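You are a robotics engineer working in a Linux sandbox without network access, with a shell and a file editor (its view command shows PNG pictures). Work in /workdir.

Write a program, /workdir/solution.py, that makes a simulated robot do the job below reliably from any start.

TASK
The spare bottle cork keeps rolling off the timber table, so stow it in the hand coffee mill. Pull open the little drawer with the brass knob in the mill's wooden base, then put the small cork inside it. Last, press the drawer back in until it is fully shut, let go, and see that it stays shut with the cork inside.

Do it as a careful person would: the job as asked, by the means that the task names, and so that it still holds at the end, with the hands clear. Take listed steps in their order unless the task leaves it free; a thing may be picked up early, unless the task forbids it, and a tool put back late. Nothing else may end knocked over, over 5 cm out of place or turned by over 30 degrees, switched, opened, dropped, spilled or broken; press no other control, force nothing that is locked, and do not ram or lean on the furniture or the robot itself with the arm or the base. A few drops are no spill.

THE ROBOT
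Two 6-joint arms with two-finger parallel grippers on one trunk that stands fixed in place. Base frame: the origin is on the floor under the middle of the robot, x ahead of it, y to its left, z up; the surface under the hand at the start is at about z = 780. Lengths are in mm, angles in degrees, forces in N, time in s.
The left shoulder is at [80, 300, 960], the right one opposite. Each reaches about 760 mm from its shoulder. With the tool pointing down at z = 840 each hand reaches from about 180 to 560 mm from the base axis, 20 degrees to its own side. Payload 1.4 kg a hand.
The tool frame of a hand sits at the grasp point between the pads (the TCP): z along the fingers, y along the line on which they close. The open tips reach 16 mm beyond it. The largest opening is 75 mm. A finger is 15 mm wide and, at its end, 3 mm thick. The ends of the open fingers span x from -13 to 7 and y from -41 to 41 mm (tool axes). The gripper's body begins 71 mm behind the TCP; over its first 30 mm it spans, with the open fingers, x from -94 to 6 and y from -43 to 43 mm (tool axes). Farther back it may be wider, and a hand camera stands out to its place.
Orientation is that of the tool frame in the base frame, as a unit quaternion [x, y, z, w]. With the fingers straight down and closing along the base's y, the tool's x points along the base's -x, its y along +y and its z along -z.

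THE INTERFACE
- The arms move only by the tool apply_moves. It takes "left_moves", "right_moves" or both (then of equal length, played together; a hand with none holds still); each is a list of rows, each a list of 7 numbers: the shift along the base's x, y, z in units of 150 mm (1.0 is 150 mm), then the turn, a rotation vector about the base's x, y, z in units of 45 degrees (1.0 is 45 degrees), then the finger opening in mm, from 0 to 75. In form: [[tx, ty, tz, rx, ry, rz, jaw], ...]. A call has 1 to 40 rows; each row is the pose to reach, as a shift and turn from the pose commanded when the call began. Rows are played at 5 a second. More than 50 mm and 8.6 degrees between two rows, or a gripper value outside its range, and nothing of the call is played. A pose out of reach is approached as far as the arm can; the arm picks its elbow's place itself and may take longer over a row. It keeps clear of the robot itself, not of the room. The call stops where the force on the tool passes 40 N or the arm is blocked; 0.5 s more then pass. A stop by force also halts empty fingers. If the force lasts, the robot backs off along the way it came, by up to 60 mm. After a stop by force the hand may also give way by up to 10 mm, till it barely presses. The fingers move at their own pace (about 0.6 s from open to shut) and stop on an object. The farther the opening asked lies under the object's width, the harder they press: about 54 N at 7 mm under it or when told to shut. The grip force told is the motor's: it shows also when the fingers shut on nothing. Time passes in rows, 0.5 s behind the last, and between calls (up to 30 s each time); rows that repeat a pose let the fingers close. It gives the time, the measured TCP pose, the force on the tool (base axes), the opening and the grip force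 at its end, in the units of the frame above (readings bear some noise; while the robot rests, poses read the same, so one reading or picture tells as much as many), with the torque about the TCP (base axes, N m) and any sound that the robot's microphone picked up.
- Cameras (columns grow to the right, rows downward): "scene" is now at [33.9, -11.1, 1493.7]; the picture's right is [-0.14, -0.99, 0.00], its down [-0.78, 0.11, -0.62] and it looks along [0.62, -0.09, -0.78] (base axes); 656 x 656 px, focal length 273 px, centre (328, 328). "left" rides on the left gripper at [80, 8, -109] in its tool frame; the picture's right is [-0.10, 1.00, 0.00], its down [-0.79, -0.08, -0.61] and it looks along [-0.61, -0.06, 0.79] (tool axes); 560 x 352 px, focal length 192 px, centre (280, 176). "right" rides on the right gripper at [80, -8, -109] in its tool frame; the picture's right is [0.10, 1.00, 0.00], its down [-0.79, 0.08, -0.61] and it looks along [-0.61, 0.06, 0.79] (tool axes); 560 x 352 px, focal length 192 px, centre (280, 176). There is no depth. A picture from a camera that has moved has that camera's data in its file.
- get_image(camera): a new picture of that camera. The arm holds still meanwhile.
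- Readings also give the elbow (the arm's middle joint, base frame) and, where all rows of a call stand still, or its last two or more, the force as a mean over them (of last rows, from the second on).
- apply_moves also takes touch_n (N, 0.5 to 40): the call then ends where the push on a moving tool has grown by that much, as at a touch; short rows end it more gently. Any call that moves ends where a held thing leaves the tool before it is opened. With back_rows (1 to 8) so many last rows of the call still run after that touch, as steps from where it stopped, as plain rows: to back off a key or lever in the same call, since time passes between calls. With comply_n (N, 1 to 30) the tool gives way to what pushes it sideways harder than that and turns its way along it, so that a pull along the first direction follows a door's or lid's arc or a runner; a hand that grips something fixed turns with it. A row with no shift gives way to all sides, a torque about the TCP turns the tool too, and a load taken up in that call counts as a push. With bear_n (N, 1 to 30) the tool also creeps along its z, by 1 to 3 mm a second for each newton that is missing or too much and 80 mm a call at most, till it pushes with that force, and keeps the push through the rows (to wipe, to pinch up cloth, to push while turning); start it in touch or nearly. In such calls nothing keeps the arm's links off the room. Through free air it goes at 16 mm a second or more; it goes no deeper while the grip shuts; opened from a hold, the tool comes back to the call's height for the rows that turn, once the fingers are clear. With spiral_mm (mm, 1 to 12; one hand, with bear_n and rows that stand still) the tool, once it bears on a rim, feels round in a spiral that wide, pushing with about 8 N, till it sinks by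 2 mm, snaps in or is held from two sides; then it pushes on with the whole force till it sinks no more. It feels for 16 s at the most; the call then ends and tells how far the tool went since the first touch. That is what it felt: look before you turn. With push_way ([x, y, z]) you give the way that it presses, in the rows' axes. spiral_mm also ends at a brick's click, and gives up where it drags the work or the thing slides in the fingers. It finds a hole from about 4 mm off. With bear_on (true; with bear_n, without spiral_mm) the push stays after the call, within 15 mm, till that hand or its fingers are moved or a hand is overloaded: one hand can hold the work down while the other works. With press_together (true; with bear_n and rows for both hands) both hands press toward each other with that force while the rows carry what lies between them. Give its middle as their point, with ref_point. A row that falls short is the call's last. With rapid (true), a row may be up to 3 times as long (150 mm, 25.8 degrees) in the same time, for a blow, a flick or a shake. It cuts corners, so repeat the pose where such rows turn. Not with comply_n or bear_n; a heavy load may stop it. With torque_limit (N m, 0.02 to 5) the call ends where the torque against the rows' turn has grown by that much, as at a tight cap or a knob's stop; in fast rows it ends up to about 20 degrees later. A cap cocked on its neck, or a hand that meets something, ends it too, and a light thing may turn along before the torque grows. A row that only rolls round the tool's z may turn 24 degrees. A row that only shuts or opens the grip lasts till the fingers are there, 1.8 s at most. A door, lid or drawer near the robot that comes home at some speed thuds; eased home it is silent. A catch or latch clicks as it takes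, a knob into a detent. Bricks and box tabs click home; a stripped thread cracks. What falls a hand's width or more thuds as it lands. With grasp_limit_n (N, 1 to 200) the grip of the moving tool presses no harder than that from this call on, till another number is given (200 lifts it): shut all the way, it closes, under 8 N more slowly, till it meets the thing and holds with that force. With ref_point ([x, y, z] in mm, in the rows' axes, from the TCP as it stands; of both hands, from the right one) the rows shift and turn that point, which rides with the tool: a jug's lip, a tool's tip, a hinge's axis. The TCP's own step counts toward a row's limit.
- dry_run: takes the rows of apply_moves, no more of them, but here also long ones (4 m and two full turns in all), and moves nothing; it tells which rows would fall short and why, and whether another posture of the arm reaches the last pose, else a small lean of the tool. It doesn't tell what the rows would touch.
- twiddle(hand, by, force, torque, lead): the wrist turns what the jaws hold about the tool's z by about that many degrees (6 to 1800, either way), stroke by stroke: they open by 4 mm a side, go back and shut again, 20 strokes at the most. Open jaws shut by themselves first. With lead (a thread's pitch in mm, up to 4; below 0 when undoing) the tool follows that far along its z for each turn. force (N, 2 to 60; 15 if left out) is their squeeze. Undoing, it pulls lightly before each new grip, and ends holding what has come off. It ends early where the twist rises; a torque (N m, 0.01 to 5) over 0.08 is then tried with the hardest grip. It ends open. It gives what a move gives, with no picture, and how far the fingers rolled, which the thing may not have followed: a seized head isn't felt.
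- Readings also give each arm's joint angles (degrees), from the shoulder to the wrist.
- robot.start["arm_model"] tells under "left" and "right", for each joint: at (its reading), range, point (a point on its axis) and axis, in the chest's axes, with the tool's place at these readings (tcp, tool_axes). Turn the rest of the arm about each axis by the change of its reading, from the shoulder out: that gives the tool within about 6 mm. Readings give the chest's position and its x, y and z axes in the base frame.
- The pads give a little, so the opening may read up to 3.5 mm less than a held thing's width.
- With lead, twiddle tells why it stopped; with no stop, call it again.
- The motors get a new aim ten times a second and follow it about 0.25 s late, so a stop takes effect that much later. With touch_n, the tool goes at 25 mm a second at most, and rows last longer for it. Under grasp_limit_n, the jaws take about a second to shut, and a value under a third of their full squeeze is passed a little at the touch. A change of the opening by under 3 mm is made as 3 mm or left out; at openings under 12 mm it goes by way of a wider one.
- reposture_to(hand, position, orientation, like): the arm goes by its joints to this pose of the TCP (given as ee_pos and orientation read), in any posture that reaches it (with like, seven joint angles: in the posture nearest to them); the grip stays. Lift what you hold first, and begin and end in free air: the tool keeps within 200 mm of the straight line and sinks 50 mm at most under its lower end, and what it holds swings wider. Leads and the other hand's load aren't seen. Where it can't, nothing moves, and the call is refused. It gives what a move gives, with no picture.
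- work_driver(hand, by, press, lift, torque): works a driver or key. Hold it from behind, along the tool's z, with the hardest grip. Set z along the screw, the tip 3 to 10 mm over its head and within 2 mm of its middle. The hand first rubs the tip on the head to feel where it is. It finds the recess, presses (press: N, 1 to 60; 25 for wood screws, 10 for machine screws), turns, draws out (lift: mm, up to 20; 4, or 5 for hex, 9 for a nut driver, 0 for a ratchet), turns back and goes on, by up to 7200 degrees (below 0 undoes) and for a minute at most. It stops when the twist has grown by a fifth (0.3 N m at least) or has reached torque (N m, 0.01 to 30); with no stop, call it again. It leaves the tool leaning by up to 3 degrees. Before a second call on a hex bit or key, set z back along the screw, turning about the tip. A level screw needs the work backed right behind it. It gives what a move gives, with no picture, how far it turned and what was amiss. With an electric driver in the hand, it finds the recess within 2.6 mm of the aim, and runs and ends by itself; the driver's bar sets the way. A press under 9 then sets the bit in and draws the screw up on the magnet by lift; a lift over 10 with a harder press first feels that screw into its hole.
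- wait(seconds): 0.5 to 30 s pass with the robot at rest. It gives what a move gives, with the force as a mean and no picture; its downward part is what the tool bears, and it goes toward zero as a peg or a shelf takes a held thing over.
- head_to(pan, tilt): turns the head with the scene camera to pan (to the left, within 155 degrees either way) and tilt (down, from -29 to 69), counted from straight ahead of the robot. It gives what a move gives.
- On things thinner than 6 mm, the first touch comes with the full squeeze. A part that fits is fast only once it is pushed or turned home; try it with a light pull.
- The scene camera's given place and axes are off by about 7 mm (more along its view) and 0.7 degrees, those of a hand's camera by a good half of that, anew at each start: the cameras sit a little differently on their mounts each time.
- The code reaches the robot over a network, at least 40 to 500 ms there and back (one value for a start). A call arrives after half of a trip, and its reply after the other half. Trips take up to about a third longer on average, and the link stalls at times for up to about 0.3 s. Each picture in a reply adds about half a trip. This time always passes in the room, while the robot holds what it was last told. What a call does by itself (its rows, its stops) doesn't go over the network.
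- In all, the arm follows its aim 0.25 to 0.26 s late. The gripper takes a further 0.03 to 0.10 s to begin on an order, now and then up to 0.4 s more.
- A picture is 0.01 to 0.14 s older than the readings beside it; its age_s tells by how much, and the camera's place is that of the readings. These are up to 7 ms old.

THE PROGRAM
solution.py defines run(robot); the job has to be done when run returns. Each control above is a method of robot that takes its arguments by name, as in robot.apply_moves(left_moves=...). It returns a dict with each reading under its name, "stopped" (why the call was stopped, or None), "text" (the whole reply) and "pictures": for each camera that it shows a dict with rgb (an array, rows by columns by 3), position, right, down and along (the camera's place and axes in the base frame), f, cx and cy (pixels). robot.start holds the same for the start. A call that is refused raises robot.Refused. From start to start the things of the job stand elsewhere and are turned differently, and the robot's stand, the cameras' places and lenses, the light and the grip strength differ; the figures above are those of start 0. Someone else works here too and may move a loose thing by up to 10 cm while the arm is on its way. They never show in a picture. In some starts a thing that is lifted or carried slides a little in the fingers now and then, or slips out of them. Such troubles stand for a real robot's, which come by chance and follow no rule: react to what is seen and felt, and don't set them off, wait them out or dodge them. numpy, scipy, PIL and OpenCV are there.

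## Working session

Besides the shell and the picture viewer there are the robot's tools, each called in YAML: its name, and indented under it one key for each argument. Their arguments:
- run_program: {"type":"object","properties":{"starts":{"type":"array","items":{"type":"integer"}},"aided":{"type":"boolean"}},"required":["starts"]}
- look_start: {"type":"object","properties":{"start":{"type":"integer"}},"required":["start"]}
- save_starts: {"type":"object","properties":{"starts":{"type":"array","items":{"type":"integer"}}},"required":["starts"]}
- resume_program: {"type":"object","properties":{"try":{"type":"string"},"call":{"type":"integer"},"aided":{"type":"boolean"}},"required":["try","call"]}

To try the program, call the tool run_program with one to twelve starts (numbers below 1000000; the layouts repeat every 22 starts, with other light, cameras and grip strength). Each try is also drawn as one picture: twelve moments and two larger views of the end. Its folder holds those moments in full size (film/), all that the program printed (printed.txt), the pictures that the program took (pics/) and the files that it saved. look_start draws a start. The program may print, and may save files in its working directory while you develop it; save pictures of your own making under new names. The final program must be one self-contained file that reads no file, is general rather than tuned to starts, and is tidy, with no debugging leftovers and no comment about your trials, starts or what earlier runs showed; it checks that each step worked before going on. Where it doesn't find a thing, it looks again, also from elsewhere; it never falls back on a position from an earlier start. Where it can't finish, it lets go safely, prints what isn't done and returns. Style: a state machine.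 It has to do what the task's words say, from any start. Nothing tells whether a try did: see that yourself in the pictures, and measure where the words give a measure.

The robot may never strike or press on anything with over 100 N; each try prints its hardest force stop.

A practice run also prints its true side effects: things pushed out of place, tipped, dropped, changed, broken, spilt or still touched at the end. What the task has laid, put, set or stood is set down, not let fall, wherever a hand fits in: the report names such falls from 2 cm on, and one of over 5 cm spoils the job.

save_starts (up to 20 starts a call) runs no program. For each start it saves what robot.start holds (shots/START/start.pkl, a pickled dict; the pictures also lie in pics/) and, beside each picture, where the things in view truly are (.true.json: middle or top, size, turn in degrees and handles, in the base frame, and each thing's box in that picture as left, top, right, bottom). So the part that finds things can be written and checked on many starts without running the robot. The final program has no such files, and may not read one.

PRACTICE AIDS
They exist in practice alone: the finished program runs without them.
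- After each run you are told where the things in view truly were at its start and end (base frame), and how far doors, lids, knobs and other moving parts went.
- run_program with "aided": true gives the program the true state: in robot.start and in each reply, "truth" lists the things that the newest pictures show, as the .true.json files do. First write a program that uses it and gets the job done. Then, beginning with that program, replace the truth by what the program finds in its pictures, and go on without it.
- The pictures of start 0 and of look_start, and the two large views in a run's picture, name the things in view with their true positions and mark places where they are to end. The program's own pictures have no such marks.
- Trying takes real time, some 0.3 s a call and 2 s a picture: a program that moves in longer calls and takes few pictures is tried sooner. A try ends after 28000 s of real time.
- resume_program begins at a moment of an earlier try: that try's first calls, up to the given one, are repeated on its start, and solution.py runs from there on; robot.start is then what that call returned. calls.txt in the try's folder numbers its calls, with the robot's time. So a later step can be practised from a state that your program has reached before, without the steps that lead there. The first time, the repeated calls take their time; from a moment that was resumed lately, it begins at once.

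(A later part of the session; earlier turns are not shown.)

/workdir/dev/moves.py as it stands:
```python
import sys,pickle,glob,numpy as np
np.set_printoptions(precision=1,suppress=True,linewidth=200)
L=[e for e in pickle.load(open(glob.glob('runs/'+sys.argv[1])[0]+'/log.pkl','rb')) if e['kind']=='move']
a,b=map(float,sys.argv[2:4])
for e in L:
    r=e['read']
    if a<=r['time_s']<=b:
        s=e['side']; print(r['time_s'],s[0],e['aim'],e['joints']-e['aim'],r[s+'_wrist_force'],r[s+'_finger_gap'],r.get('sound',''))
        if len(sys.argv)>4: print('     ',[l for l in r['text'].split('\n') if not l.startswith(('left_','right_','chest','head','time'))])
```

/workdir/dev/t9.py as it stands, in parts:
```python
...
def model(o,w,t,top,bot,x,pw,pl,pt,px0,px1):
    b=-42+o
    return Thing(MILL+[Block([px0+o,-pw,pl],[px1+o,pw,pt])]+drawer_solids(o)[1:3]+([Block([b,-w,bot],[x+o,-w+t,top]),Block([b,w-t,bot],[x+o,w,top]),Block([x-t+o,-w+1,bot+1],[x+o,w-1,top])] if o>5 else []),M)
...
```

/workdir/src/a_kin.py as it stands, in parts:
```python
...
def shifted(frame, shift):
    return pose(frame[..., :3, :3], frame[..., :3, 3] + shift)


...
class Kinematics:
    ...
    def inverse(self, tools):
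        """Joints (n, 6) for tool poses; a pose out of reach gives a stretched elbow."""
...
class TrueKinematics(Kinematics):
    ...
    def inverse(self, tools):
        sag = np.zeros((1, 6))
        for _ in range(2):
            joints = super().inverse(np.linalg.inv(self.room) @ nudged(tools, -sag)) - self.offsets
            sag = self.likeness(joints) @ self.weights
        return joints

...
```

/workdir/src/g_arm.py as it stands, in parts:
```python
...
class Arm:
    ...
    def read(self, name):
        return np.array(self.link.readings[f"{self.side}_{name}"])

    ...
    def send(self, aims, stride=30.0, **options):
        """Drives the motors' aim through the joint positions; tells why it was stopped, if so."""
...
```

```bash
cd /workdir && cat src/g_arm.py && cat runs/021_start786862/trace.txt | tail -60
```

```text
class Link:
    """The robot together with its newest readings."""

    def __init__(self, robot):
        self.robot, self.readings = robot, robot.start

    def call(self, control, **arguments):
        """Uses a control and tells why it ended early, if it did."""
        self.readings = getattr(self.robot, control)(**arguments)
        return self.readings["stopped"] or ("out of reach" if "out of reach" in self.readings["text"] else None)

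    def picture(self, camera):
        reply = self.robot.get_image(camera=camera); self.truth = reply.get('truth'); return reply['pictures'][camera]  #DEV
        return self.robot.get_image(camera=camera)["pictures"][camera]


class Arm:
    """Moves one arm by its joints, leading each joint by its friction, and looks through its camera."""

    FRICTION = np.array([0.17, 0.92, 0.55, 0.4, 0.4, 0.3])
    SOFTNESS = np.array([1.0, 1.0, 1.0, 2.5, 2.5, 5.0])
    FLEX = 0.17

    def __init__(self, link, side):
        self.link, self.side, self.jaw = link, side, 75.0
        self.motors, self.model = Kinematics(side, link.readings), TrueKinematics(side, link.readings)
        self.aim = self.joints
        self.held = self.taken = self.way_out = None
        self.view = Picture(link.readings["pictures"][side])
        self.view.frame = np.linalg.inv(self.reading) @ self.view.frame
        self.given_mount, self.mount_score = self.view.frame, -1.0
        self.mount = self.given_mount
        self.study_fingers(self.view)

    def read(self, name):
        return np.array(self.link.readings[f"{self.side}_{name}"])

    @property
    def reading(self):
        return pose(Rotation.from_quat(self.read("orientation")).as_matrix(), self.read("ee_pos"))

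    @property
    def joints(self):
        return self.motors.inverse(self.reading)[0]

    @property
    def tool(self):
        return self.model.forward(self.joints)[0][0]

    @property
    def gap(self):
        return float(self.read("finger_gap"))

    def study_fingers(self, picture):
        if self.mount_score < 0.7 and self.gap > 40:
            picture.frame = self.given_mount
            mount, score = find_mount(picture, self.side, self.gap)
            print(self.side, 'mount', score, mount[:3, 3])  #DEV
            if score > self.mount_score:
                self.mount, self.mount_score = mount, score
        picture.frame = self.view.frame = self.mount
        mask_hand(picture, self.side, self.gap)

    def look(self):
        picture = Picture(self.link.picture(self.side))
        self.study_fingers(picture)
        picture.frame = self.tool @ self.mount
        return picture

    def sight(self, marks):
        """A function that tells the share of the marks in the camera's clear view from each of some tool poses."""
        mask_hand(self.view, self.side, self.jaw or self.gap)
        clear = cv2.erode(self.view.free, np.ones((21, 21)), borderValue=0)
        return lambda tools: sample(clear, self.view.project(placed(np.linalg.inv(tools), marks))).mean(-1)

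    def balls(self):
        return hand_balls(max(self.gap, self.jaw), held=self.held)

    def clear_of(self, rays, eye, joints):
        """Whether each ray from the eye passes the arm."""
        (centres,), radii = arm_balls(self.model, joints, self.balls())
        ways = (centres - eye).astype(np.float32)
        grazing = np.sqrt(np.maximum((ways ** 2).sum(1) - (radii + 18) ** 2, 0)).astype(np.float32)
        return (rays.astype(np.float32) @ ways.T < grazing).all(-1)

    def camera_at(self, eye):
        """An easy tool pose that has the camera at a place."""
        x, y, _ = eye - self.model.base
        axes = turn(np.degrees(np.arctan2(y, x)) * UP) @ turn([0, 150, 0])
        return pose(axes, eye - axes @ self.mount[:3, 3])

    def send(self, aims, stride=30.0, **options):
        """Drives the motors' aim through the joint positions; tells why it was stopped, if so."""
        path = []
        for first, second in zip([self.aim, *aims], aims):
            steps = step_between(*(self.motors.forward(np.linspace(first, second, 9))[0][part]
                                   for part in (slice(8), slice(1, 9))))
            count = int(8 * (np.linalg.norm(steps.reshape(8, 2, 3), axis=-1) / [stride, 7.0]).max()) + 1
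            path.extend(np.linspace(first, second, count + 1)[1:])
        for part in np.array_split(path, (len(path) - 1) // 40 + 1):
            steps = step_between(self.motors.forward(self.aim)[0], self.motors.forward(part)[0])
            rows = [[*step, float(self.jaw)] for step in (steps / np.repeat([150.0, 45.0], 3)).tolist()]
            stopped = self.link.call("apply_moves", **{f"{self.side}_moves": rows}, **options)
            self.aim = self.joints if stopped else part[-1]
            LOG.append(dict(kind='move', step=steps[-1], stride=stride, side=self.side, aim=self.aim, joints=self.joints, tool=self.tool, read=lean(self.link.readings)))  #DEV
            if stopped:
                print('STOPPED', stopped)  #DEV
                return stopped
        return None

    def drive(self, path, stride):
        """Moves along joint positions, and goes slack if the hand stays far behind."""
        lead, aims = np.clip(self.aim - self.joints, -self.FRICTION, self.FRICTION), []
        for first, second in zip([self.joints, *path], path):
            lead = np.clip(lead + 4 * (second - first), -self.FRICTION, self.FRICTION)
            aims.append(second + lead)
        stopped = self.send(aims + aims[-1:], stride)
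        if stopped:
            raise Setback(f"the {self.side} arm was stopped: {stopped}")
        if np.linalg.norm(step_between(self.reading, self.motors.forward(path[-1])[0][0])[:3]) > 20:
            self.send([self.joints])
            self.aim = self.joints
            raise Setback(f"the {self.side} arm was held back")
        self.check_hold()

    def follow(self, path):
        """Moves through free air, where a lead beyond the friction hints that the aim is misreckoned."""
        self.drive(path, 30.0)
        lead = self.aim - self.joints
        self.aim = self.aim - 0.3 * (lead - np.clip(lead, -self.FRICTION, self.FRICTION))

    def line(self, goal, stride=12.0, corrections=0):
        """Moves the tool straight to a pose and, in up to so many corrections, closes in on it to within 3 mm."""
        step = step_between(self.tool, goal)
        shares = np.linspace(0, 1, int(np.linalg.norm(step) / (0.9 * stride)) + 2)[1:, None]
        path, boost = self.model.inverse(nudged(self.tool, shares * step)), 0.0
        self.drive(list(path), stride)
        for _ in range(corrections):
            print('   line err', step_between(self.tool, goal))  #DEV
            if np.linalg.norm(step_between(self.tool, goal)[:3]) < 3:
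                break
            self.drive([path[-1] + boost], stride)
            boost = np.clip(boost + 0.7 * (path[-1] - self.joints), -1.0, 1.0)
        if corrections: print('   line err', step_between(self.tool, goal))  #DEV

    def grip(self, jaw, **options):
        self.jaw = jaw
        self.send([self.aim] * 4, **options)
        return self.gap

    def rise(self, height):
        """Draws the camera out from under the shoulder and lifts the finger tips straight up."""
        outward = unit((self.tool[:3, 3] - self.model.base) * [1, 1, 0])
        reach = ((self.tool @ self.mount)[:3, 3] - self.model.base) @ outward
        if reach < 90:
            self.line(shifted(self.tool, (96 - reach) * outward))
        tool, path, tilts = self.tool, [], turns(np.cross(outward, UP), np.arange(50))
        for lift in np.arange(15, height - tool[2, 3] + 15, 15):
            joints = self.model.inverse(pose(tilts @ tool[:3, :3], tool[:3, 3] + lift * UP))
            path.append(joints[np.minimum(self.model.spare(joints), 3).argmax()])
        if path:
            self.follow(path)

    def lean(self, way):
        """The joints' lead that presses along a direction, for each mm that it would move a free hand."""
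        tips = self.model.forward(self.joints + np.vstack([np.zeros(6), 0.1 * np.eye(6)]))[0][:, :3, 3]
        levers = (tips[1:] - tips[0]) @ way / 0.1
        return self.SOFTNESS * levers / (self.SOFTNESS @ levers ** 2)

    def slide(self, way, distance, firmness):
        """Draws what is gripped along its runner, till the distance is covered or the runner's end is felt.

        The strain is how far the aim leads the hand; `firmness` is the strain beyond that of sliding
        with which the end is pressed. Ends with the arm slack and tells how far it came.
        """
        start, lead = self.tool, self.aim - self.joints
        read = gone = strain = sliding = 0.0
        while gone < distance - 1 and strain < (sliding + firmness if gone > distance - 14 else 140):
            step = np.clip(distance - gone - 8, 5, 12)
            joints, before = self.model.inverse(shifted(start, np.outer([read + step, read], way)))
            lead = np.clip(lead + 4 * (joints - before), -self.FRICTION, self.FRICTION)
            stopped = self.send([joints + lead + strain * self.lean(way)], 5 if distance - gone > 30 else 1.5)
            progress = (self.tool - start)[:3, 3] @ way - read
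            read, strain = read + progress, strain + step - progress
            sliding = strain if progress > 0.7 * step else sliding
            gone = read - self.FLEX * strain
            self.way_out = backed(shifted(start, gone * way), 40)
            print(f'   slide {gone:.1f} strain {strain:.1f}', step_between(shifted(start, read * way), self.tool), self.read('wrist_force'), self.gap, self.link.readings.get('sound', ''))  #DEV
            if stopped or self.gap < 8:
                break
        self.send([self.model.inverse(shifted(start, gone * way))[0]], 8)
        return gone

    def hold(self, cork):
        self.taken, self.way_out = self.tool, None
        self.held = np.linalg.inv(self.taken) @ cork
        self.held[1, 3] = 0.0

    def check_hold(self):
        if self.held is not None and self.gap < 10:
            raise Setback("the cork has left the fingers")

    def back_out(self):
        way_out, self.way_out = self.way_out, None
        if way_out is not None:
            self.line(way_out, stride=10)

    def withdraw(self, jaw):
        self.held = None
        self.grip(jaw)
        self.back_out()

    def let_go(self):
        """Frees the hand from whatever it has reached in for."""
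        if self.way_out is not None:
            self.withdraw(self.jaw or max(self.gap + LET_GO, 36))
   route room 57.0 31.0 65.0
cork seen 4.2 [7. 3. 2.] [0. 0. 1.] [  53.3 -591.5  789.6]
   plan right cork_grasp 26.1 [-175.7   60.5] [-80.7  17.6 128.5  35.9 118.4  96.7]
== PICK_CORK 110.2 29
   route room 64.0 33.0 33.0
cork seen 9.0 [-3.  1. -3.] [0. 0. 1.] [  59.9 -588.4  791.7]
cork seen 12.4 [-1. -2.  3.] [0. 0. 1.] [  58.1 -587.4  789.8]
   line err [-4.1 -3.7 -0.3 -1.1  0.4 -0.8]
   line err [-4.1 -3.6 -0.4 -1.   0.5 -0.7]
   line err [-3.8 -3.5 -0.2 -0.9  0.5 -0.6]
   line err [-3.6 -3.4 -0.3 -0.9  0.6 -0.5]
   line err [-3.6 -3.3 -0.3 -0.8  1.  -0.1]
   line err [-3.6 -3.3 -0.3 -0.8  1.  -0.1]
== CHOOSE 129.8 30
== STOW_CORK 129.8 30
   plan right stowing 1.4 [ 34.3  10.2 -65.   85.8  -4.8  15.4   3.3] [-72.4  18.3 127.8  -3.1  89.2  39.6]
   route room 31.0 21.0 21.0
fix 0.49 [ 0.3 -0.7 -1.2  0.7 -0.3 -0.3]
   line err [ 1.  -2.   4.7 -0.9 -0.4  0.3]
   line err [-0.5  1.5 -2.9  0.7  0.5 -0. ]
   line err [ 0.6 -0.5  4.5 -0.8 -0.5 -0.3]
   line err [ 0.3  1.4  0.5 -0.  -0.2  0.4]
   line err [ 0.3  1.4  0.5 -0.  -0.2  0.4]
== LOOK_IN_DRAWER 149.9 34
   route room 19.0 19.0 57.0
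drawer out 76.75 0.6266463401162321 0.3768986102027934
fix 0.5 [ 3.6 -2.2 -4.5  1.  -1.8  1. ]
tray change 0.7254215
== CHOOSE 156.3 37
== SHUT_DRAWER 156.3 37
   route room 57.0 22.0 25.0
fix 0.49 [ 6.9  0.8  1.3 -0.7 -1.2  0.1]
   line err [ 0.5  1.2  1.  -0.   0.4  0.4]
   line err [ 0.5  1.2  1.  -0.   0.4  0.4]
   slide 7.6 strain 3.8 [-0.   0.   0.1  0.   0.2 -0.2] [-3.5 -3.2 -0.8] 24.2 
   slide 15.8 strain 7.0 [-0.   0.1  0.  -0.1  0.5 -0.4] [-3.7 -1.2 -2.5] 24.2 
   slide 27.0 strain 7.7 [-0.   0.1 -0.4  0.   0.4 -0.3] [-2.5 -3.  -1.7] 24.2 
   slide 38.2 strain 8.4 [ 0.  -0.1 -0.6  0.   0.4 -0.3] [-4.2 -4.  -1.5] 24.2 
   slide 50.0 strain 8.5 [-0.   0.1 -0.6  0.   0.5 -0.3] [-3.3 -5.7 -2.2] 24.2 
   slide 61.3 strain 9.1 [-0.   0.  -1.1  0.1  0.7 -0.4] [-3.6 -2.  -1.2] 24.2 
   slide 72.0 strain 10.2 [-0.   0.1 -1.2  0.1  0.9 -0.5] [-3.4 -2.9 -0.4] 24.2 
   slide 76.1 strain 11.0 [-0.   0.1 -1.8  0.   1.  -0.7] [-4.9 -0.2  0.4] 24.2 
   slide 77.3 strain 14.2 [-0.   0.3 -1.8  0.1  1.2 -0.6] [-6.5 -0.3  1.7] 24.2 
   slide 76.8 strain 19.0 [-0.   0.5 -1.9  0.1  1.1 -0.6] [-8.5 -0.3  3.7] 24.2 
   slide 76.4 strain 23.6 [-0.   0.5 -2.2  0.1  1.1 -0.6] [-10.5   0.7   4.2] 24.2 
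   slide 76.0 strain 28.2 [-0.   0.7 -2.5  0.1  1.1 -0.6] [-13.8   5.5   5.7] 24.2 
   slide 75.8 strain 32.6 [-0.   1.  -2.5  0.1  1.2 -0.7] [-16.6   2.7   6.1] 24.2 
   slide 75.4 strain 37.2 [-0.   1.2 -2.6  0.2  1.2 -0.5] [-18.5   5.7   6.9] 24.2 
   slide 74.6 strain 42.2 [-0.   1.4 -2.5  0.1  1.4 -0.7] [-19.1   6.1   7.3] 24.2 
   plan right vantage -1.2 [-23.7  23.6  42.3   9.3  -4.6 -32.6] [-78.1   1.  109.9  45.3  92.5  22.4]
   route room 24.0 24.0 66.0
drawer out 1.25 0.6535982733001449 0.5416647618601061
fix 0.62 [ 0.6 -6.8 -1.6  0.4 -0.1  0.5]
== CHECK_SHUT 201.7 43
   plan right vantage -2.1 [-47.7  38.1   4.7 -10.4 -13.1  17.1] [-69.7 -18.6 131.5  22.4  71.2 -11.2]
   route room 65.0 48.0 61.0
drawer out -2.25 0.4508617773881711 0.5222897222205228
fix 0.59 [ 0.6  0.3 -0.4 -1.2 -0.2 -1.1]
== RETIRE 210.0 46
   route room 63.0 42.0 56.0
```

```bash
cd /workdir && cat src/c_models.py | head -40 && ls runs/021_start786862 && python dev/moves.py 021_start786862 180 200 | tail -20; cat dev/ends.sh
```

```text
KNOB, FRONT = np.array([91.0, 0.0, 48.0]), np.array([200.0, 0.0, 0.0])
FLOOR = 18.0
TRAVEL, OPEN, SHUT = 85.0, 76.0, 1.6
KNOB_PAD, CORK_PAD = np.array([-5.0, 0.0, 2.0]), np.array([-5.0, 0.0, 5.0])
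FINGER_TIPS = np.array([[-13.0, 0.0, 16.0], [7.0, 0.0, 16.0]])
KNOB_JAW, CORK_JAW, LET_GO = 50.0, 55.0, 9.0
TRAY = np.dstack(np.meshgrid(np.arange(62, 132, 1.5), np.arange(-40, 41, 1.5), FLOOR + 15))


def drawer_solids(out):
    solids = [Block([62.5 + out, -57, 12], [70 + out, 57, 85]),
              Cone([70 + out, 0, 48], [86 + out, 0, 48], 6), Cone([86 + out, 0, 48], [95.5 + out, 0, 48], 11.8)]
    if out > 5:
        solids += [Block([out - 42, y - 2, 14], [out + 57.5, y + 2, 63.5]) for y in (-44.5, 44.5)]
        solids.append(Block([out + 53.5, -45.5, 15], [out + 57.5, 45.5, 63.5]))
    return solids


MILL = [Block([-75, -84, 0], [76, 84, 8]), Block([-60, -60, 8], [60, 60, 89]),
        Cone([0, 0, 89], [0, 0, 165], 40.3), Cone([0, 0, 165], [0, 0, 223.5], 26, 56.5),
        Cone([42, 0, 116], [50, 0, 116], 16.3), Block([50, -4, 100], [69, 4, 132])]
CONTROLS = [Block([-14, 40, 116], [14, 120, 214]), Block([46, -9, 96], [74, 9, 137])]
JUG = [Cone([0, 0, 0], [0, 0, 170], 50), Block([50, -8, 30], [100, 8, 155])]
MUG = [Cone([0, 0, 0], [0, 0, 80], 39), Block([39, -6, 15], [75, 6, 70])]
JUG_HANDLE = [[60, 0, 148], [75, 0, 147], [90, 0, 135], [93, 0, 110], [93, 0, 85], [90, 0, 60]]
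MUG_HANDLE = [[55, 0, 66], [66, 0, 60], [70, 0, 48], [67, 0, 35]]
PLATE = [Cone([0, 0, 0], [0, 0, 19], 70, 100), Cone([0, 0, 19], [0, 0, 44], 80, 62)]
STAND = [Block([-80, -425, 700], [160, 425, 893])]
CORK = [Cone([0, 0, -15], [0, 0, 15], 10.8, 8.5)]
CORK_RADIUS, CORK_TAPER = np.mean(CORK[0].radii), -CORK[0].flare


def hand_balls(gap, tips=True, held=None):
    """Balls (x, y, z, radius) in the tool frame that fill the hand at a finger opening."""
    balls = [(80, 0, -109, 22), (88, 0, -120, 24)]
    balls += [(x, 0, -128, 10) for x in (0, 20, 40, 60)]
    balls += [(-44, 0, z, 34) for z in (-115, -140, -167)]
    balls += [(x, y, -86, 19) for x in (-77, -44, -11) for y in (-28, 0, 28)]
calls.txt
film
film.png
log.pkl
pics
printed.txt
solution.py
trace.txt
180.3 r [-83.5  24.4 134.5 -15.7  61.3  95.3] [-1.  -0.  -0.2  0.5  2.   0. ] [-4.9, -0.2, 0.4] 24.2 
181.8 r [-82.6  24.8 134.4 -16.2  61.7  96. ] [-1.5 -0.4 -0.2  1.1  1.9 -0.6] [-6.5, -0.3, 1.7] 24.2 
183.3 r [-81.9  25.1 134.4 -16.4  61.5  96.3] [-2.2 -0.6 -0.1  1.1  2.  -0.7] [-8.5, -0.3, 3.7] 24.2 
184.8 r [-81.3  25.3 134.3 -16.5  61.1  96.3] [-2.7 -0.8 -0.   1.1  2.5 -0.6] [-10.5, 0.7, 4.2] 24.2 
186.2 r [-80.7  25.6 134.3 -16.5  60.7  96.3] [-3.3 -1.1  0.1  1.   2.9 -0.6] [-13.8, 5.5, 5.7] 24.2 
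187.7 r [-80.1  25.6 134.2 -16.6  60.3  96.4] [-3.7 -1.2  0.2  1.1  3.5 -0.5] [-16.6, 2.7, 6.1] 24.2 
189.2 r [-79.5  25.6 134.1 -16.7  59.9  96.4] [-4.3 -1.1  0.2  1.5  3.9 -0.7] [-18.5, 5.7, 6.9] 24.2 
190.7 r [-78.8  25.6 134.  -16.8  59.5  96.5] [-4.8 -1.3  0.5  1.4  4.7 -0.5] [-19.1, 6.1, 7.3] 24.2 
192.8 r [-85.6  24.6 134.  -14.8  61.5  94.3] [ 0.5 -0.1  0.  -0.1  1.4  0.6] [4.5, 1.4, -0.3] 24.2 
194.5 r [-85.6  24.6 134.  -14.8  61.5  94.3] [ 0.5 -0.1 -0.   0.   0.9  0.5] [1.2, 1.5, 0.6] 50.4 
196.6 r [-89.5  14.9 137.5  -6.7  59.1  90.4] [ 0.3  0.5 -0.4 -0.4  0.7  0.7] [1.2, -3.0, -0.9] 50.4 
#!/bin/sh
for d in runs/$1*; do echo "## $d $(grep -E '^==|DROP|: ' $d/trace.txt | grep -v -E 'CHOOSE|RECOVER|RAISE|SURVEY' | sed -E 's/^== ([A-Z_]+) .*/\1/; s/^[a-z_]+: .*/!/; s/_CORK|_DRAWER//; s/DROP.*/drop/' | tr '\n' ' ')"; done
```

```bash
cd /workdir && for r in runs/021* runs/020*; do echo $r; awk '/== SHUT_DRAWER/{f=1} f&&/slide/{printf "%s/%s ", $2,$4} f&&/drawer out/{printf "[out %s] ", $3} END{print ""}' $r/trace.txt | sed 's/.* \(7[0-9]\.[0-9]\/[0-9.]* \)\{1\}XXX//' | tr ' ' '\n' | tail -17 | tr '\n' ' '; echo; done
```

```text
runs/021_start190235
37.7/29.3 52.1/27.3 65.7/25.9 75.9/27.5 84.3/27.6 83.9/32.2 83.5/36.8 83.1/41.5 82.5/46.3 82.1/50.9 81.5/55.6 81.2/60.2 [out 0.25] [out -2.25]  
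runs/021_start345296
36.7/19.9 51.4/17.6 65.1/16.1 75.3/17.7 83.3/19.1 82.8/23.8 82.5/28.4 82.1/33.0 81.8/37.5 81.4/42.1 80.6/47.1 80.3/51.6 [out 0.25] [out 0.25]  
runs/021_start535604
28.8/16.5 42.3/15.1 56.4/13.3 70.1/11.9 81.7/12.2 82.0/16.3 81.7/20.7 81.6/25.1 81.3/29.6 81.1/34.1 80.7/38.7 80.1/43.5 [out 0.5] [out 0.0]  
runs/021_start685674
34.5/32.0 49.1/29.8 60.8/30.0 74.3/28.8 82.9/30.8 82.7/35.3 82.4/39.9 81.7/44.7 81.7/49.0 81.2/53.6 80.7/58.3 80.5/62.8 [out 0.0] [out -0.75]  
runs/021_start786862
38.2/8.4 50.0/8.5 61.3/9.1 72.0/10.2 76.1/11.0 77.3/14.2 76.8/19.0 76.4/23.6 76.0/28.2 75.8/32.6 75.4/37.2 74.6/42.2 [out 1.25] [out -2.25]  
runs/021_start839663
38.5/18.4 55.0/14.5 66.7/14.8 78.0/15.4 84.4/16.1 84.5/20.3 84.1/24.9 83.8/29.5 83.5/34.0 83.4/38.4 83.0/43.0 82.6/47.6 [out -0.25] [out -0.25]  
runs/021_start856673
32.3/23.6 47.7/20.8 58.8/21.6 70.6/21.7 81.6/22.6 83.7/25.1 83.3/29.7 82.7/34.5 82.3/39.1 81.9/43.7 81.5/48.3 81.3/52.8 [out 0.0] [out -0.25]  
runs/021_start872925
43.3/14.3 56.4/13.4 67.9/13.7 80.7/13.1 84.2/14.4 83.9/18.9 83.9/23.2 83.6/27.7 83.1/32.4 82.9/36.9 82.7/41.3 82.1/46.1 [out 0.75] [out 1.0]  
runs/021_start904358
38.4/28.7 53.0/26.5 67.0/24.8 78.9/24.9 82.5/26.1 82.2/30.7 81.9/35.2 81.6/39.7 81.4/44.2 81.2/48.6 80.8/53.2 80.6/57.7 [out 0.25] [out 0.25]  
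runs/021_start96671
35.6/20.9 48.7/19.9 61.4/19.3 73.7/19.1 81.2/19.3 80.8/23.9 80.4/28.6 79.9/33.2 79.6/37.7 79.0/42.5 78.8/47.1 78.3/51.7 [out 0.5] [out 0.25]  
runs/020_start50
37.5/29.5 52.8/26.7 64.5/26.9 75.8/27.5 83.3/29.3 83.0/33.9 82.8/38.3 82.2/43.1 82.0/47.6 81.7/52.1 81.4/56.6 81.1/61.2 [out 0.0] [out -0.25]  
runs/020_start54
38.6/8.0 50.3/8.3 63.3/7.5 74.3/8.3 84.4/9.0 84.2/13.5 83.9/18.1 83.4/22.8 83.0/27.4 82.7/31.9 82.6/36.3 82.3/40.8 [out 0.25] [out 0.75]  
runs/020_start67
38.4/28.7 53.0/26.5 63.2/28.0 76.0/27.4 81.5/28.2 81.2/32.7 80.6/37.5 79.9/42.4 79.4/47.1 79.1/51.6 78.4/56.5 78.1/61.1 [out -0.25] [out -2.0]  
runs/020_start999013
31.6/34.5 48.4/30.4 62.8/28.4 76.7/26.8 82.1/28.2 81.6/32.8 81.1/37.6 80.8/42.1 80.2/46.9 79.8/51.5 79.6/56.0 79.2/60.6 [out 0.0] [out -0.25]  
```

```bash
cd /workdir && cat dev/ed.py | head -30 && python - <<'E'
import sys; sys.path.insert(0,'dev')
p='src/g_arm.py'; s=open(p).read()
def sub(a,b):
    global s
    assert s.count(a)==1,a
    s=s.replace(a,b)
sub("with which the end is pressed. Ends with the arm slack and tells how far it came.","with which the end is pressed. Eases off till it barely presses, and tells how far it came.")
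sub("            gone = read - self.FLEX * strain\n","            gone = max(gone, read - self.FLEX * strain)\n")
sub("self.send([self.model.inverse(shifted(start, gone * way))[0]], 8)","self.send([self.model.inverse(shifted(start, (gone + 2) * way))[0] + lead], 8)")
open(p,'w').write(s)
E
./build.sh dev && cat build.sh && python -c "
for s in (786862,): print(s%22)
print([s for s in range(300010,300100) if s%22==10])"
```

```text
def sub(path, a, b):
    s=open(path).read()
    assert s.count(a)==1,(path,a,s.count(a))
    open(path,'w').write(s.replace(a,b))
def between(path, a, b, new):
    s=open(path).read(); i=s.index(a); j=s.index(b,i) if b else len(s)
    open(path,'w').write(s[:i]+new+s[j:])
#!/bin/sh
cd /workdir
if [ "$1" = final ]; then cat src/[a-i]_*.py | grep -v '#DEV' > solution.py
else cat src/a_kin.py dev/devhead.py src/[b-i]_*.py $2 dev/devtail.py > solution.py; fi
python -c "import solution"
10
[300024, 300046, 300068, 300090]
```

run_program:
  starts: [786862,54,300024,300046,300025,300026]

```text
start 786862: the program ran to its end; ended at 220 s after 99 calls; force stops 0; side effects: none; picture: runs/022_start786862/film.png
truly, at the start (base frame, mm): coffee mill drawer middle [270.0, -680.0, 818.0], slid to 0.0 (shut 0.0, open 85.0); cork middle [72.0, -578.0, 795.0], turned -125.0 degrees; juice jug middle [278.0, -440.0, 865.0], turned 0.0 degrees; coffee mill grind screw middle [247.0, -680.0, 896.0], turned to -0.0 degrees (shut 0.0, open 120.0)
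truly, at the end (base frame, mm): coffee mill drawer middle [270.0, -680.0, 818.0], slid to -0.0 (shut 0.0, open 85.0); coffee mill grind screw middle [247.0, -680.0, 896.0], turned to -0.0 degrees (shut 0.0, open 120.0); coffee mill crank middle [300.0, -759.0, 957.0], turned to -0.0 degrees (shut 0.0, open 360.0); juice jug middle [278.0, -440.0, 865.0], turned 0.0 degrees; citrus press ram middle [270.0, -970.0, 1006.0], slid to -0.0 (shut 0.0, open 60.0); enamel mug middle [-48.0, -461.0, 820.0], turned 144.0 degrees
truly, parts that move: coffee mill drawer slides from 0 (shut) to 85 (open) mm: 0 at the start, 0 to 85 on the way, -0 at the end; coffee mill grind screw turns from 0 (shut) to 120 (open) degrees: -0 at the start, -0 to -0 on the way, -0 at the end; coffee mill crank turns from 0 (shut) to 360 (open) degrees: -0 at the start, -0 to -0 on the way, -0 at the end; citrus press ram slides from 0 (shut) to 60 (open) mm: -0 at the start, -0 to -0 on the way, -0 at the end; citrus press lever turns from 0 (shut) to 100 (open) degrees: -0 at the start, -0 to -0 on the way, -0 at the end

start 54: the program ran to its end; ended at 241 s after 98 calls; force stops 0; side effects: none; picture: runs/022_start54/film.png
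truly, at the start (base frame, mm): coffee mill drawer middle [270.0, -680.0, 818.0], slid to 0.0 (shut 0.0, open 85.0); cork middle [72.0, -578.0, 795.0], turned -125.0 degrees; juice jug middle [278.0, -440.0, 865.0], turned 0.0 degrees; coffee mill grind screw middle [247.0, -680.0, 896.0], turned to -0.0 degrees (shut 0.0, open 120.0)
truly, at the end (base frame, mm): coffee mill drawer middle [270.0, -680.0, 818.0], slid to -0.0 (shut 0.0, open 85.0); coffee mill grind screw middle [247.0, -680.0, 896.0], turned to -0.0 degrees (shut 0.0, open 120.0); coffee mill crank middle [300.0, -759.0, 957.0], turned to -0.0 degrees (shut 0.0, open 360.0); juice jug middle [278.0, -440.0, 865.0], turned 0.0 degrees; citrus press ram middle [270.0, -970.0, 1006.0], slid to -0.0 (shut 0.0, open 60.0); enamel mug middle [-48.0, -461.0, 820.0], turned 144.0 degrees
truly, parts that move: coffee mill drawer slides from 0 (shut) to 85 (open) mm: 0 at the start, 0 to 84.6 on the way, -0 at the end; coffee mill grind screw turns from 0 (shut) to 120 (open) degrees: -0 at the start, -0 to -0 on the way, -0 at the end; coffee mill crank turns from 0 (shut) to 360 (open) degrees: -0 at the start, -0 to -0 on the way, -0 at the end; citrus press ram slides from 0 (shut) to 60 (open) mm: -0 at the start, -0 to -0 on the way, -0 at the end; citrus press lever turns from 0 (shut) to 100 (open) degrees: -0 at the start, -0 to -0 on the way, -0 at the end

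start 300024: the program ran to its end; ended at 235 s after 95 calls; force stops 0; side effects: none; picture: runs/022_start300024/film.png
truly, at the start (base frame, mm): coffee mill drawer middle [270.0, -680.0, 818.0], slid to 0.0 (shut 0.0, open 85.0); cork middle [72.0, -578.0, 795.0], turned -125.0 degrees; juice jug middle [278.0, -440.0, 865.0], turned 0.0 degrees; coffee mill grind screw middle [247.0, -680.0, 896.0], turned to -0.0 degrees (shut 0.0, open 120.0)
truly, at the end (base frame, mm): coffee mill drawer middle [270.0, -680.0, 818.0], slid to -0.0 (shut 0.0, open 85.0); coffee mill grind screw middle [247.0, -680.0, 896.0], turned to -0.0 degrees (shut 0.0, open 120.0); coffee mill crank middle [300.0, -759.0, 957.0], turned to -0.0 degrees (shut 0.0, open 360.0); juice jug middle [278.0, -440.0, 865.0], turned 0.0 degrees; citrus press ram middle [270.0, -970.0, 1006.0], slid to -0.0 (shut 0.0, open 60.0); enamel mug middle [-48.0, -461.0, 820.0], turned 144.0 degrees
truly, parts that move: coffee mill drawer slides from 0 (shut) to 85 (open) mm: 0 at the start, 0 to 85 on the way, -0 at the end; coffee mill grind screw turns from 0 (shut) to 120 (open) degrees: -0 at the start, -0 to -0 on the way, -0 at the end; coffee mill crank turns from 0 (shut) to 360 (open) degrees: -0 at the start, -0 to -0 on the way, -0 at the end; citrus press ram slides from 0 (shut) to 60 (open) mm: -0 at the start, -0 to -0 on the way, -0 at the end; citrus press lever turns from 0 (shut) to 100 (open) degrees: -0 at the start, -0 to -0 on the way, -0 at the end

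start 300046: the program ran to its end; ended at 197 s after 90 calls; force stops 0; side effects: none; picture: runs/022_start300046/film.png
truly, at the start (base frame, mm): coffee mill drawer middle [270.0, -680.0, 818.0], slid to 0.0 (shut 0.0, open 85.0); cork middle [72.0, -578.0, 795.0], turned -125.0 degrees; juice jug middle [278.0, -440.0, 865.0], turned 0.0 degrees; coffee mill grind screw middle [247.0, -680.0, 896.0], turned to -0.0 degrees (shut 0.0, open 120.0)
truly, at the end (base frame, mm): coffee mill drawer middle [270.0, -680.0, 818.0], slid to -0.0 (shut 0.0, open 85.0); coffee mill grind screw middle [247.0, -680.0, 896.0], turned to -0.0 degrees (shut 0.0, open 120.0); coffee mill crank middle [300.0, -759.0, 957.0], turned to -0.0 degrees (shut 0.0, open 360.0); juice jug middle [278.0, -440.0, 865.0], turned 0.0 degrees; citrus press ram middle [270.0, -970.0, 1006.0], slid to -0.0 (shut 0.0, open 60.0); enamel mug middle [-48.0, -461.0, 820.0], turned 144.0 degrees
truly, parts that move: coffee mill drawer slides from 0 (shut) to 85 (open) mm: 0 at the start, 0 to 83.6 on the way, -0 at the end; coffee mill grind screw turns from 0 (shut) to 120 (open) degrees: -0 at the start, -0 to -0 on the way, -0 at the end; coffee mill crank turns from 0 (shut) to 360 (open) degrees: -0 at the start, -0 to -0 on the way, -0 at the end; citrus press ram slides from 0 (shut) to 60 (open) mm: -0 at the start, -0 to -0 on the way, -0 at the end; citrus press lever turns from 0 (shut) to 100 (open) degrees: -0 at the start, -0 to -0 on the way, -0 at the end

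start 300025: the program ran to its end; ended at 194 s after 87 calls; force stops 0; side effects: none; picture: runs/022_start300025/film.png
truly, at the start (base frame, mm): coffee mill drawer middle [630.0, 220.0, 818.0], slid to 0.0 (shut 0.0, open 85.0); cork middle [515.0, -74.0, 795.0], turned 163.0 degrees; enamel mug middle [526.0, -261.0, 820.0], turned -104.0 degrees; juice jug middle [390.0, 228.0, 865.0], turned 90.0 degrees; enamel mug middle [411.0, -118.0, 820.0], turned -126.0 degrees; coffee mill grind screw middle [630.0, 197.0, 896.0], turned to -0.0 degrees (shut 0.0, open 120.0); orange half middle [708.0, -193.0, 804.0], turned 0.0 degrees; coffee mill crank middle [709.0, 250.0, 957.0], turned to -0.0 degrees (shut 0.0, open 360.0); orange half middle [708.0, -117.0, 804.0], turned 0.0 degrees; enamel plate middle [730.0, -155.0, 789.0], turned 0.0 degrees; orange half middle [774.0, -155.0, 804.0], turned 0.0 degrees
truly, at the end (base frame, mm): coffee mill drawer middle [630.0, 220.0, 818.0], slid to 0.0 (shut 0.0, open 85.0); juice jug middle [390.0, 228.0, 865.0], turned 90.0 degrees; enamel mug middle [526.0, -261.0, 820.0], turned -104.0 degrees
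truly, parts that move: coffee mill drawer slides from 0 (shut) to 85 (open) mm: 0 at the start, 0 to 85 on the way, 0 at the end; coffee mill grind screw turns from 0 (shut) to 120 (open) degrees: -0 at the start, -0 to -0 on the way, -0 at the end; coffee mill crank turns from 0 (shut) to 360 (open) degrees: -0 at the start, -0 to -0 on the way, -0 at the end; citrus press ram slides from 0 (shut) to 60 (open) mm: -0 at the start, -0 to -0 on the way, -0 at the end; citrus press lever turns from 0 (shut) to 100 (open) degrees: -0 at the start, -0 to -0 on the way, -0 at the end

start 300026: the program ran to its end; ended at 220 s after 102 calls; force stops 0; side effects: none; picture: runs/022_start300026/film.png
truly, at the start (base frame, mm): coffee mill drawer middle [580.0, 170.0, 818.0], slid to 0.0 (shut 0.0, open 85.0); cork middle [549.0, -57.0, 795.0], turned -56.0 degrees; coffee mill drawer top [580.0, 192.0, 798.0], turned 0.0 degrees; juice jug middle [340.0, 178.0, 865.0], turned 90.0 degrees; enamel mug middle [476.0, -243.0, 820.0], turned -104.0 degrees; enamel mug middle [361.0, -100.0, 820.0], turned -126.0 degrees; coffee mill grind screw middle [580.0, 147.0, 896.0], turned to -0.0 degrees (shut 0.0, open 120.0); coffee mill crank middle [659.0, 200.0, 957.0], turned to -0.0 degrees (shut 0.0, open 360.0); orange half middle [658.0, -175.0, 804.0], turned 0.0 degrees; orange half middle [658.0, -99.0, 804.0], turned 0.0 degrees; enamel plate middle [680.0, -137.0, 789.0], turned 0.0 degrees; orange half middle [724.0, -137.0, 804.0], turned 0.0 degrees
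truly, at the end (base frame, mm): coffee mill drawer middle [580.0, 170.0, 818.0], slid to -0.0 (shut 0.0, open 85.0); juice jug middle [340.0, 178.0, 865.0], turned 90.0 degrees; enamel mug middle [476.0, -243.0, 820.0], turned -104.0 degrees
truly, parts that move: coffee mill drawer slides from 0 (shut) to 85 (open) mm: 0 at the start, 0 to 85 on the way, -0 at the end; coffee mill grind screw turns from 0 (shut) to 120 (open) degrees: -0 at the start, -0 to -0 on the way, -0 at the end; coffee mill crank turns from 0 (shut) to 360 (open) degrees: -0 at the start, -0 to -0 on the way, -0 at the end; citrus press ram slides from 0 (shut) to 60 (open) mm: -0 at the start, -0 to -0 on the way, -0 at the end; citrus press lever turns from 0 (shut) to 100 (open) degrees: -0 at the start, -0 to -0 on the way, -0 at the end
```

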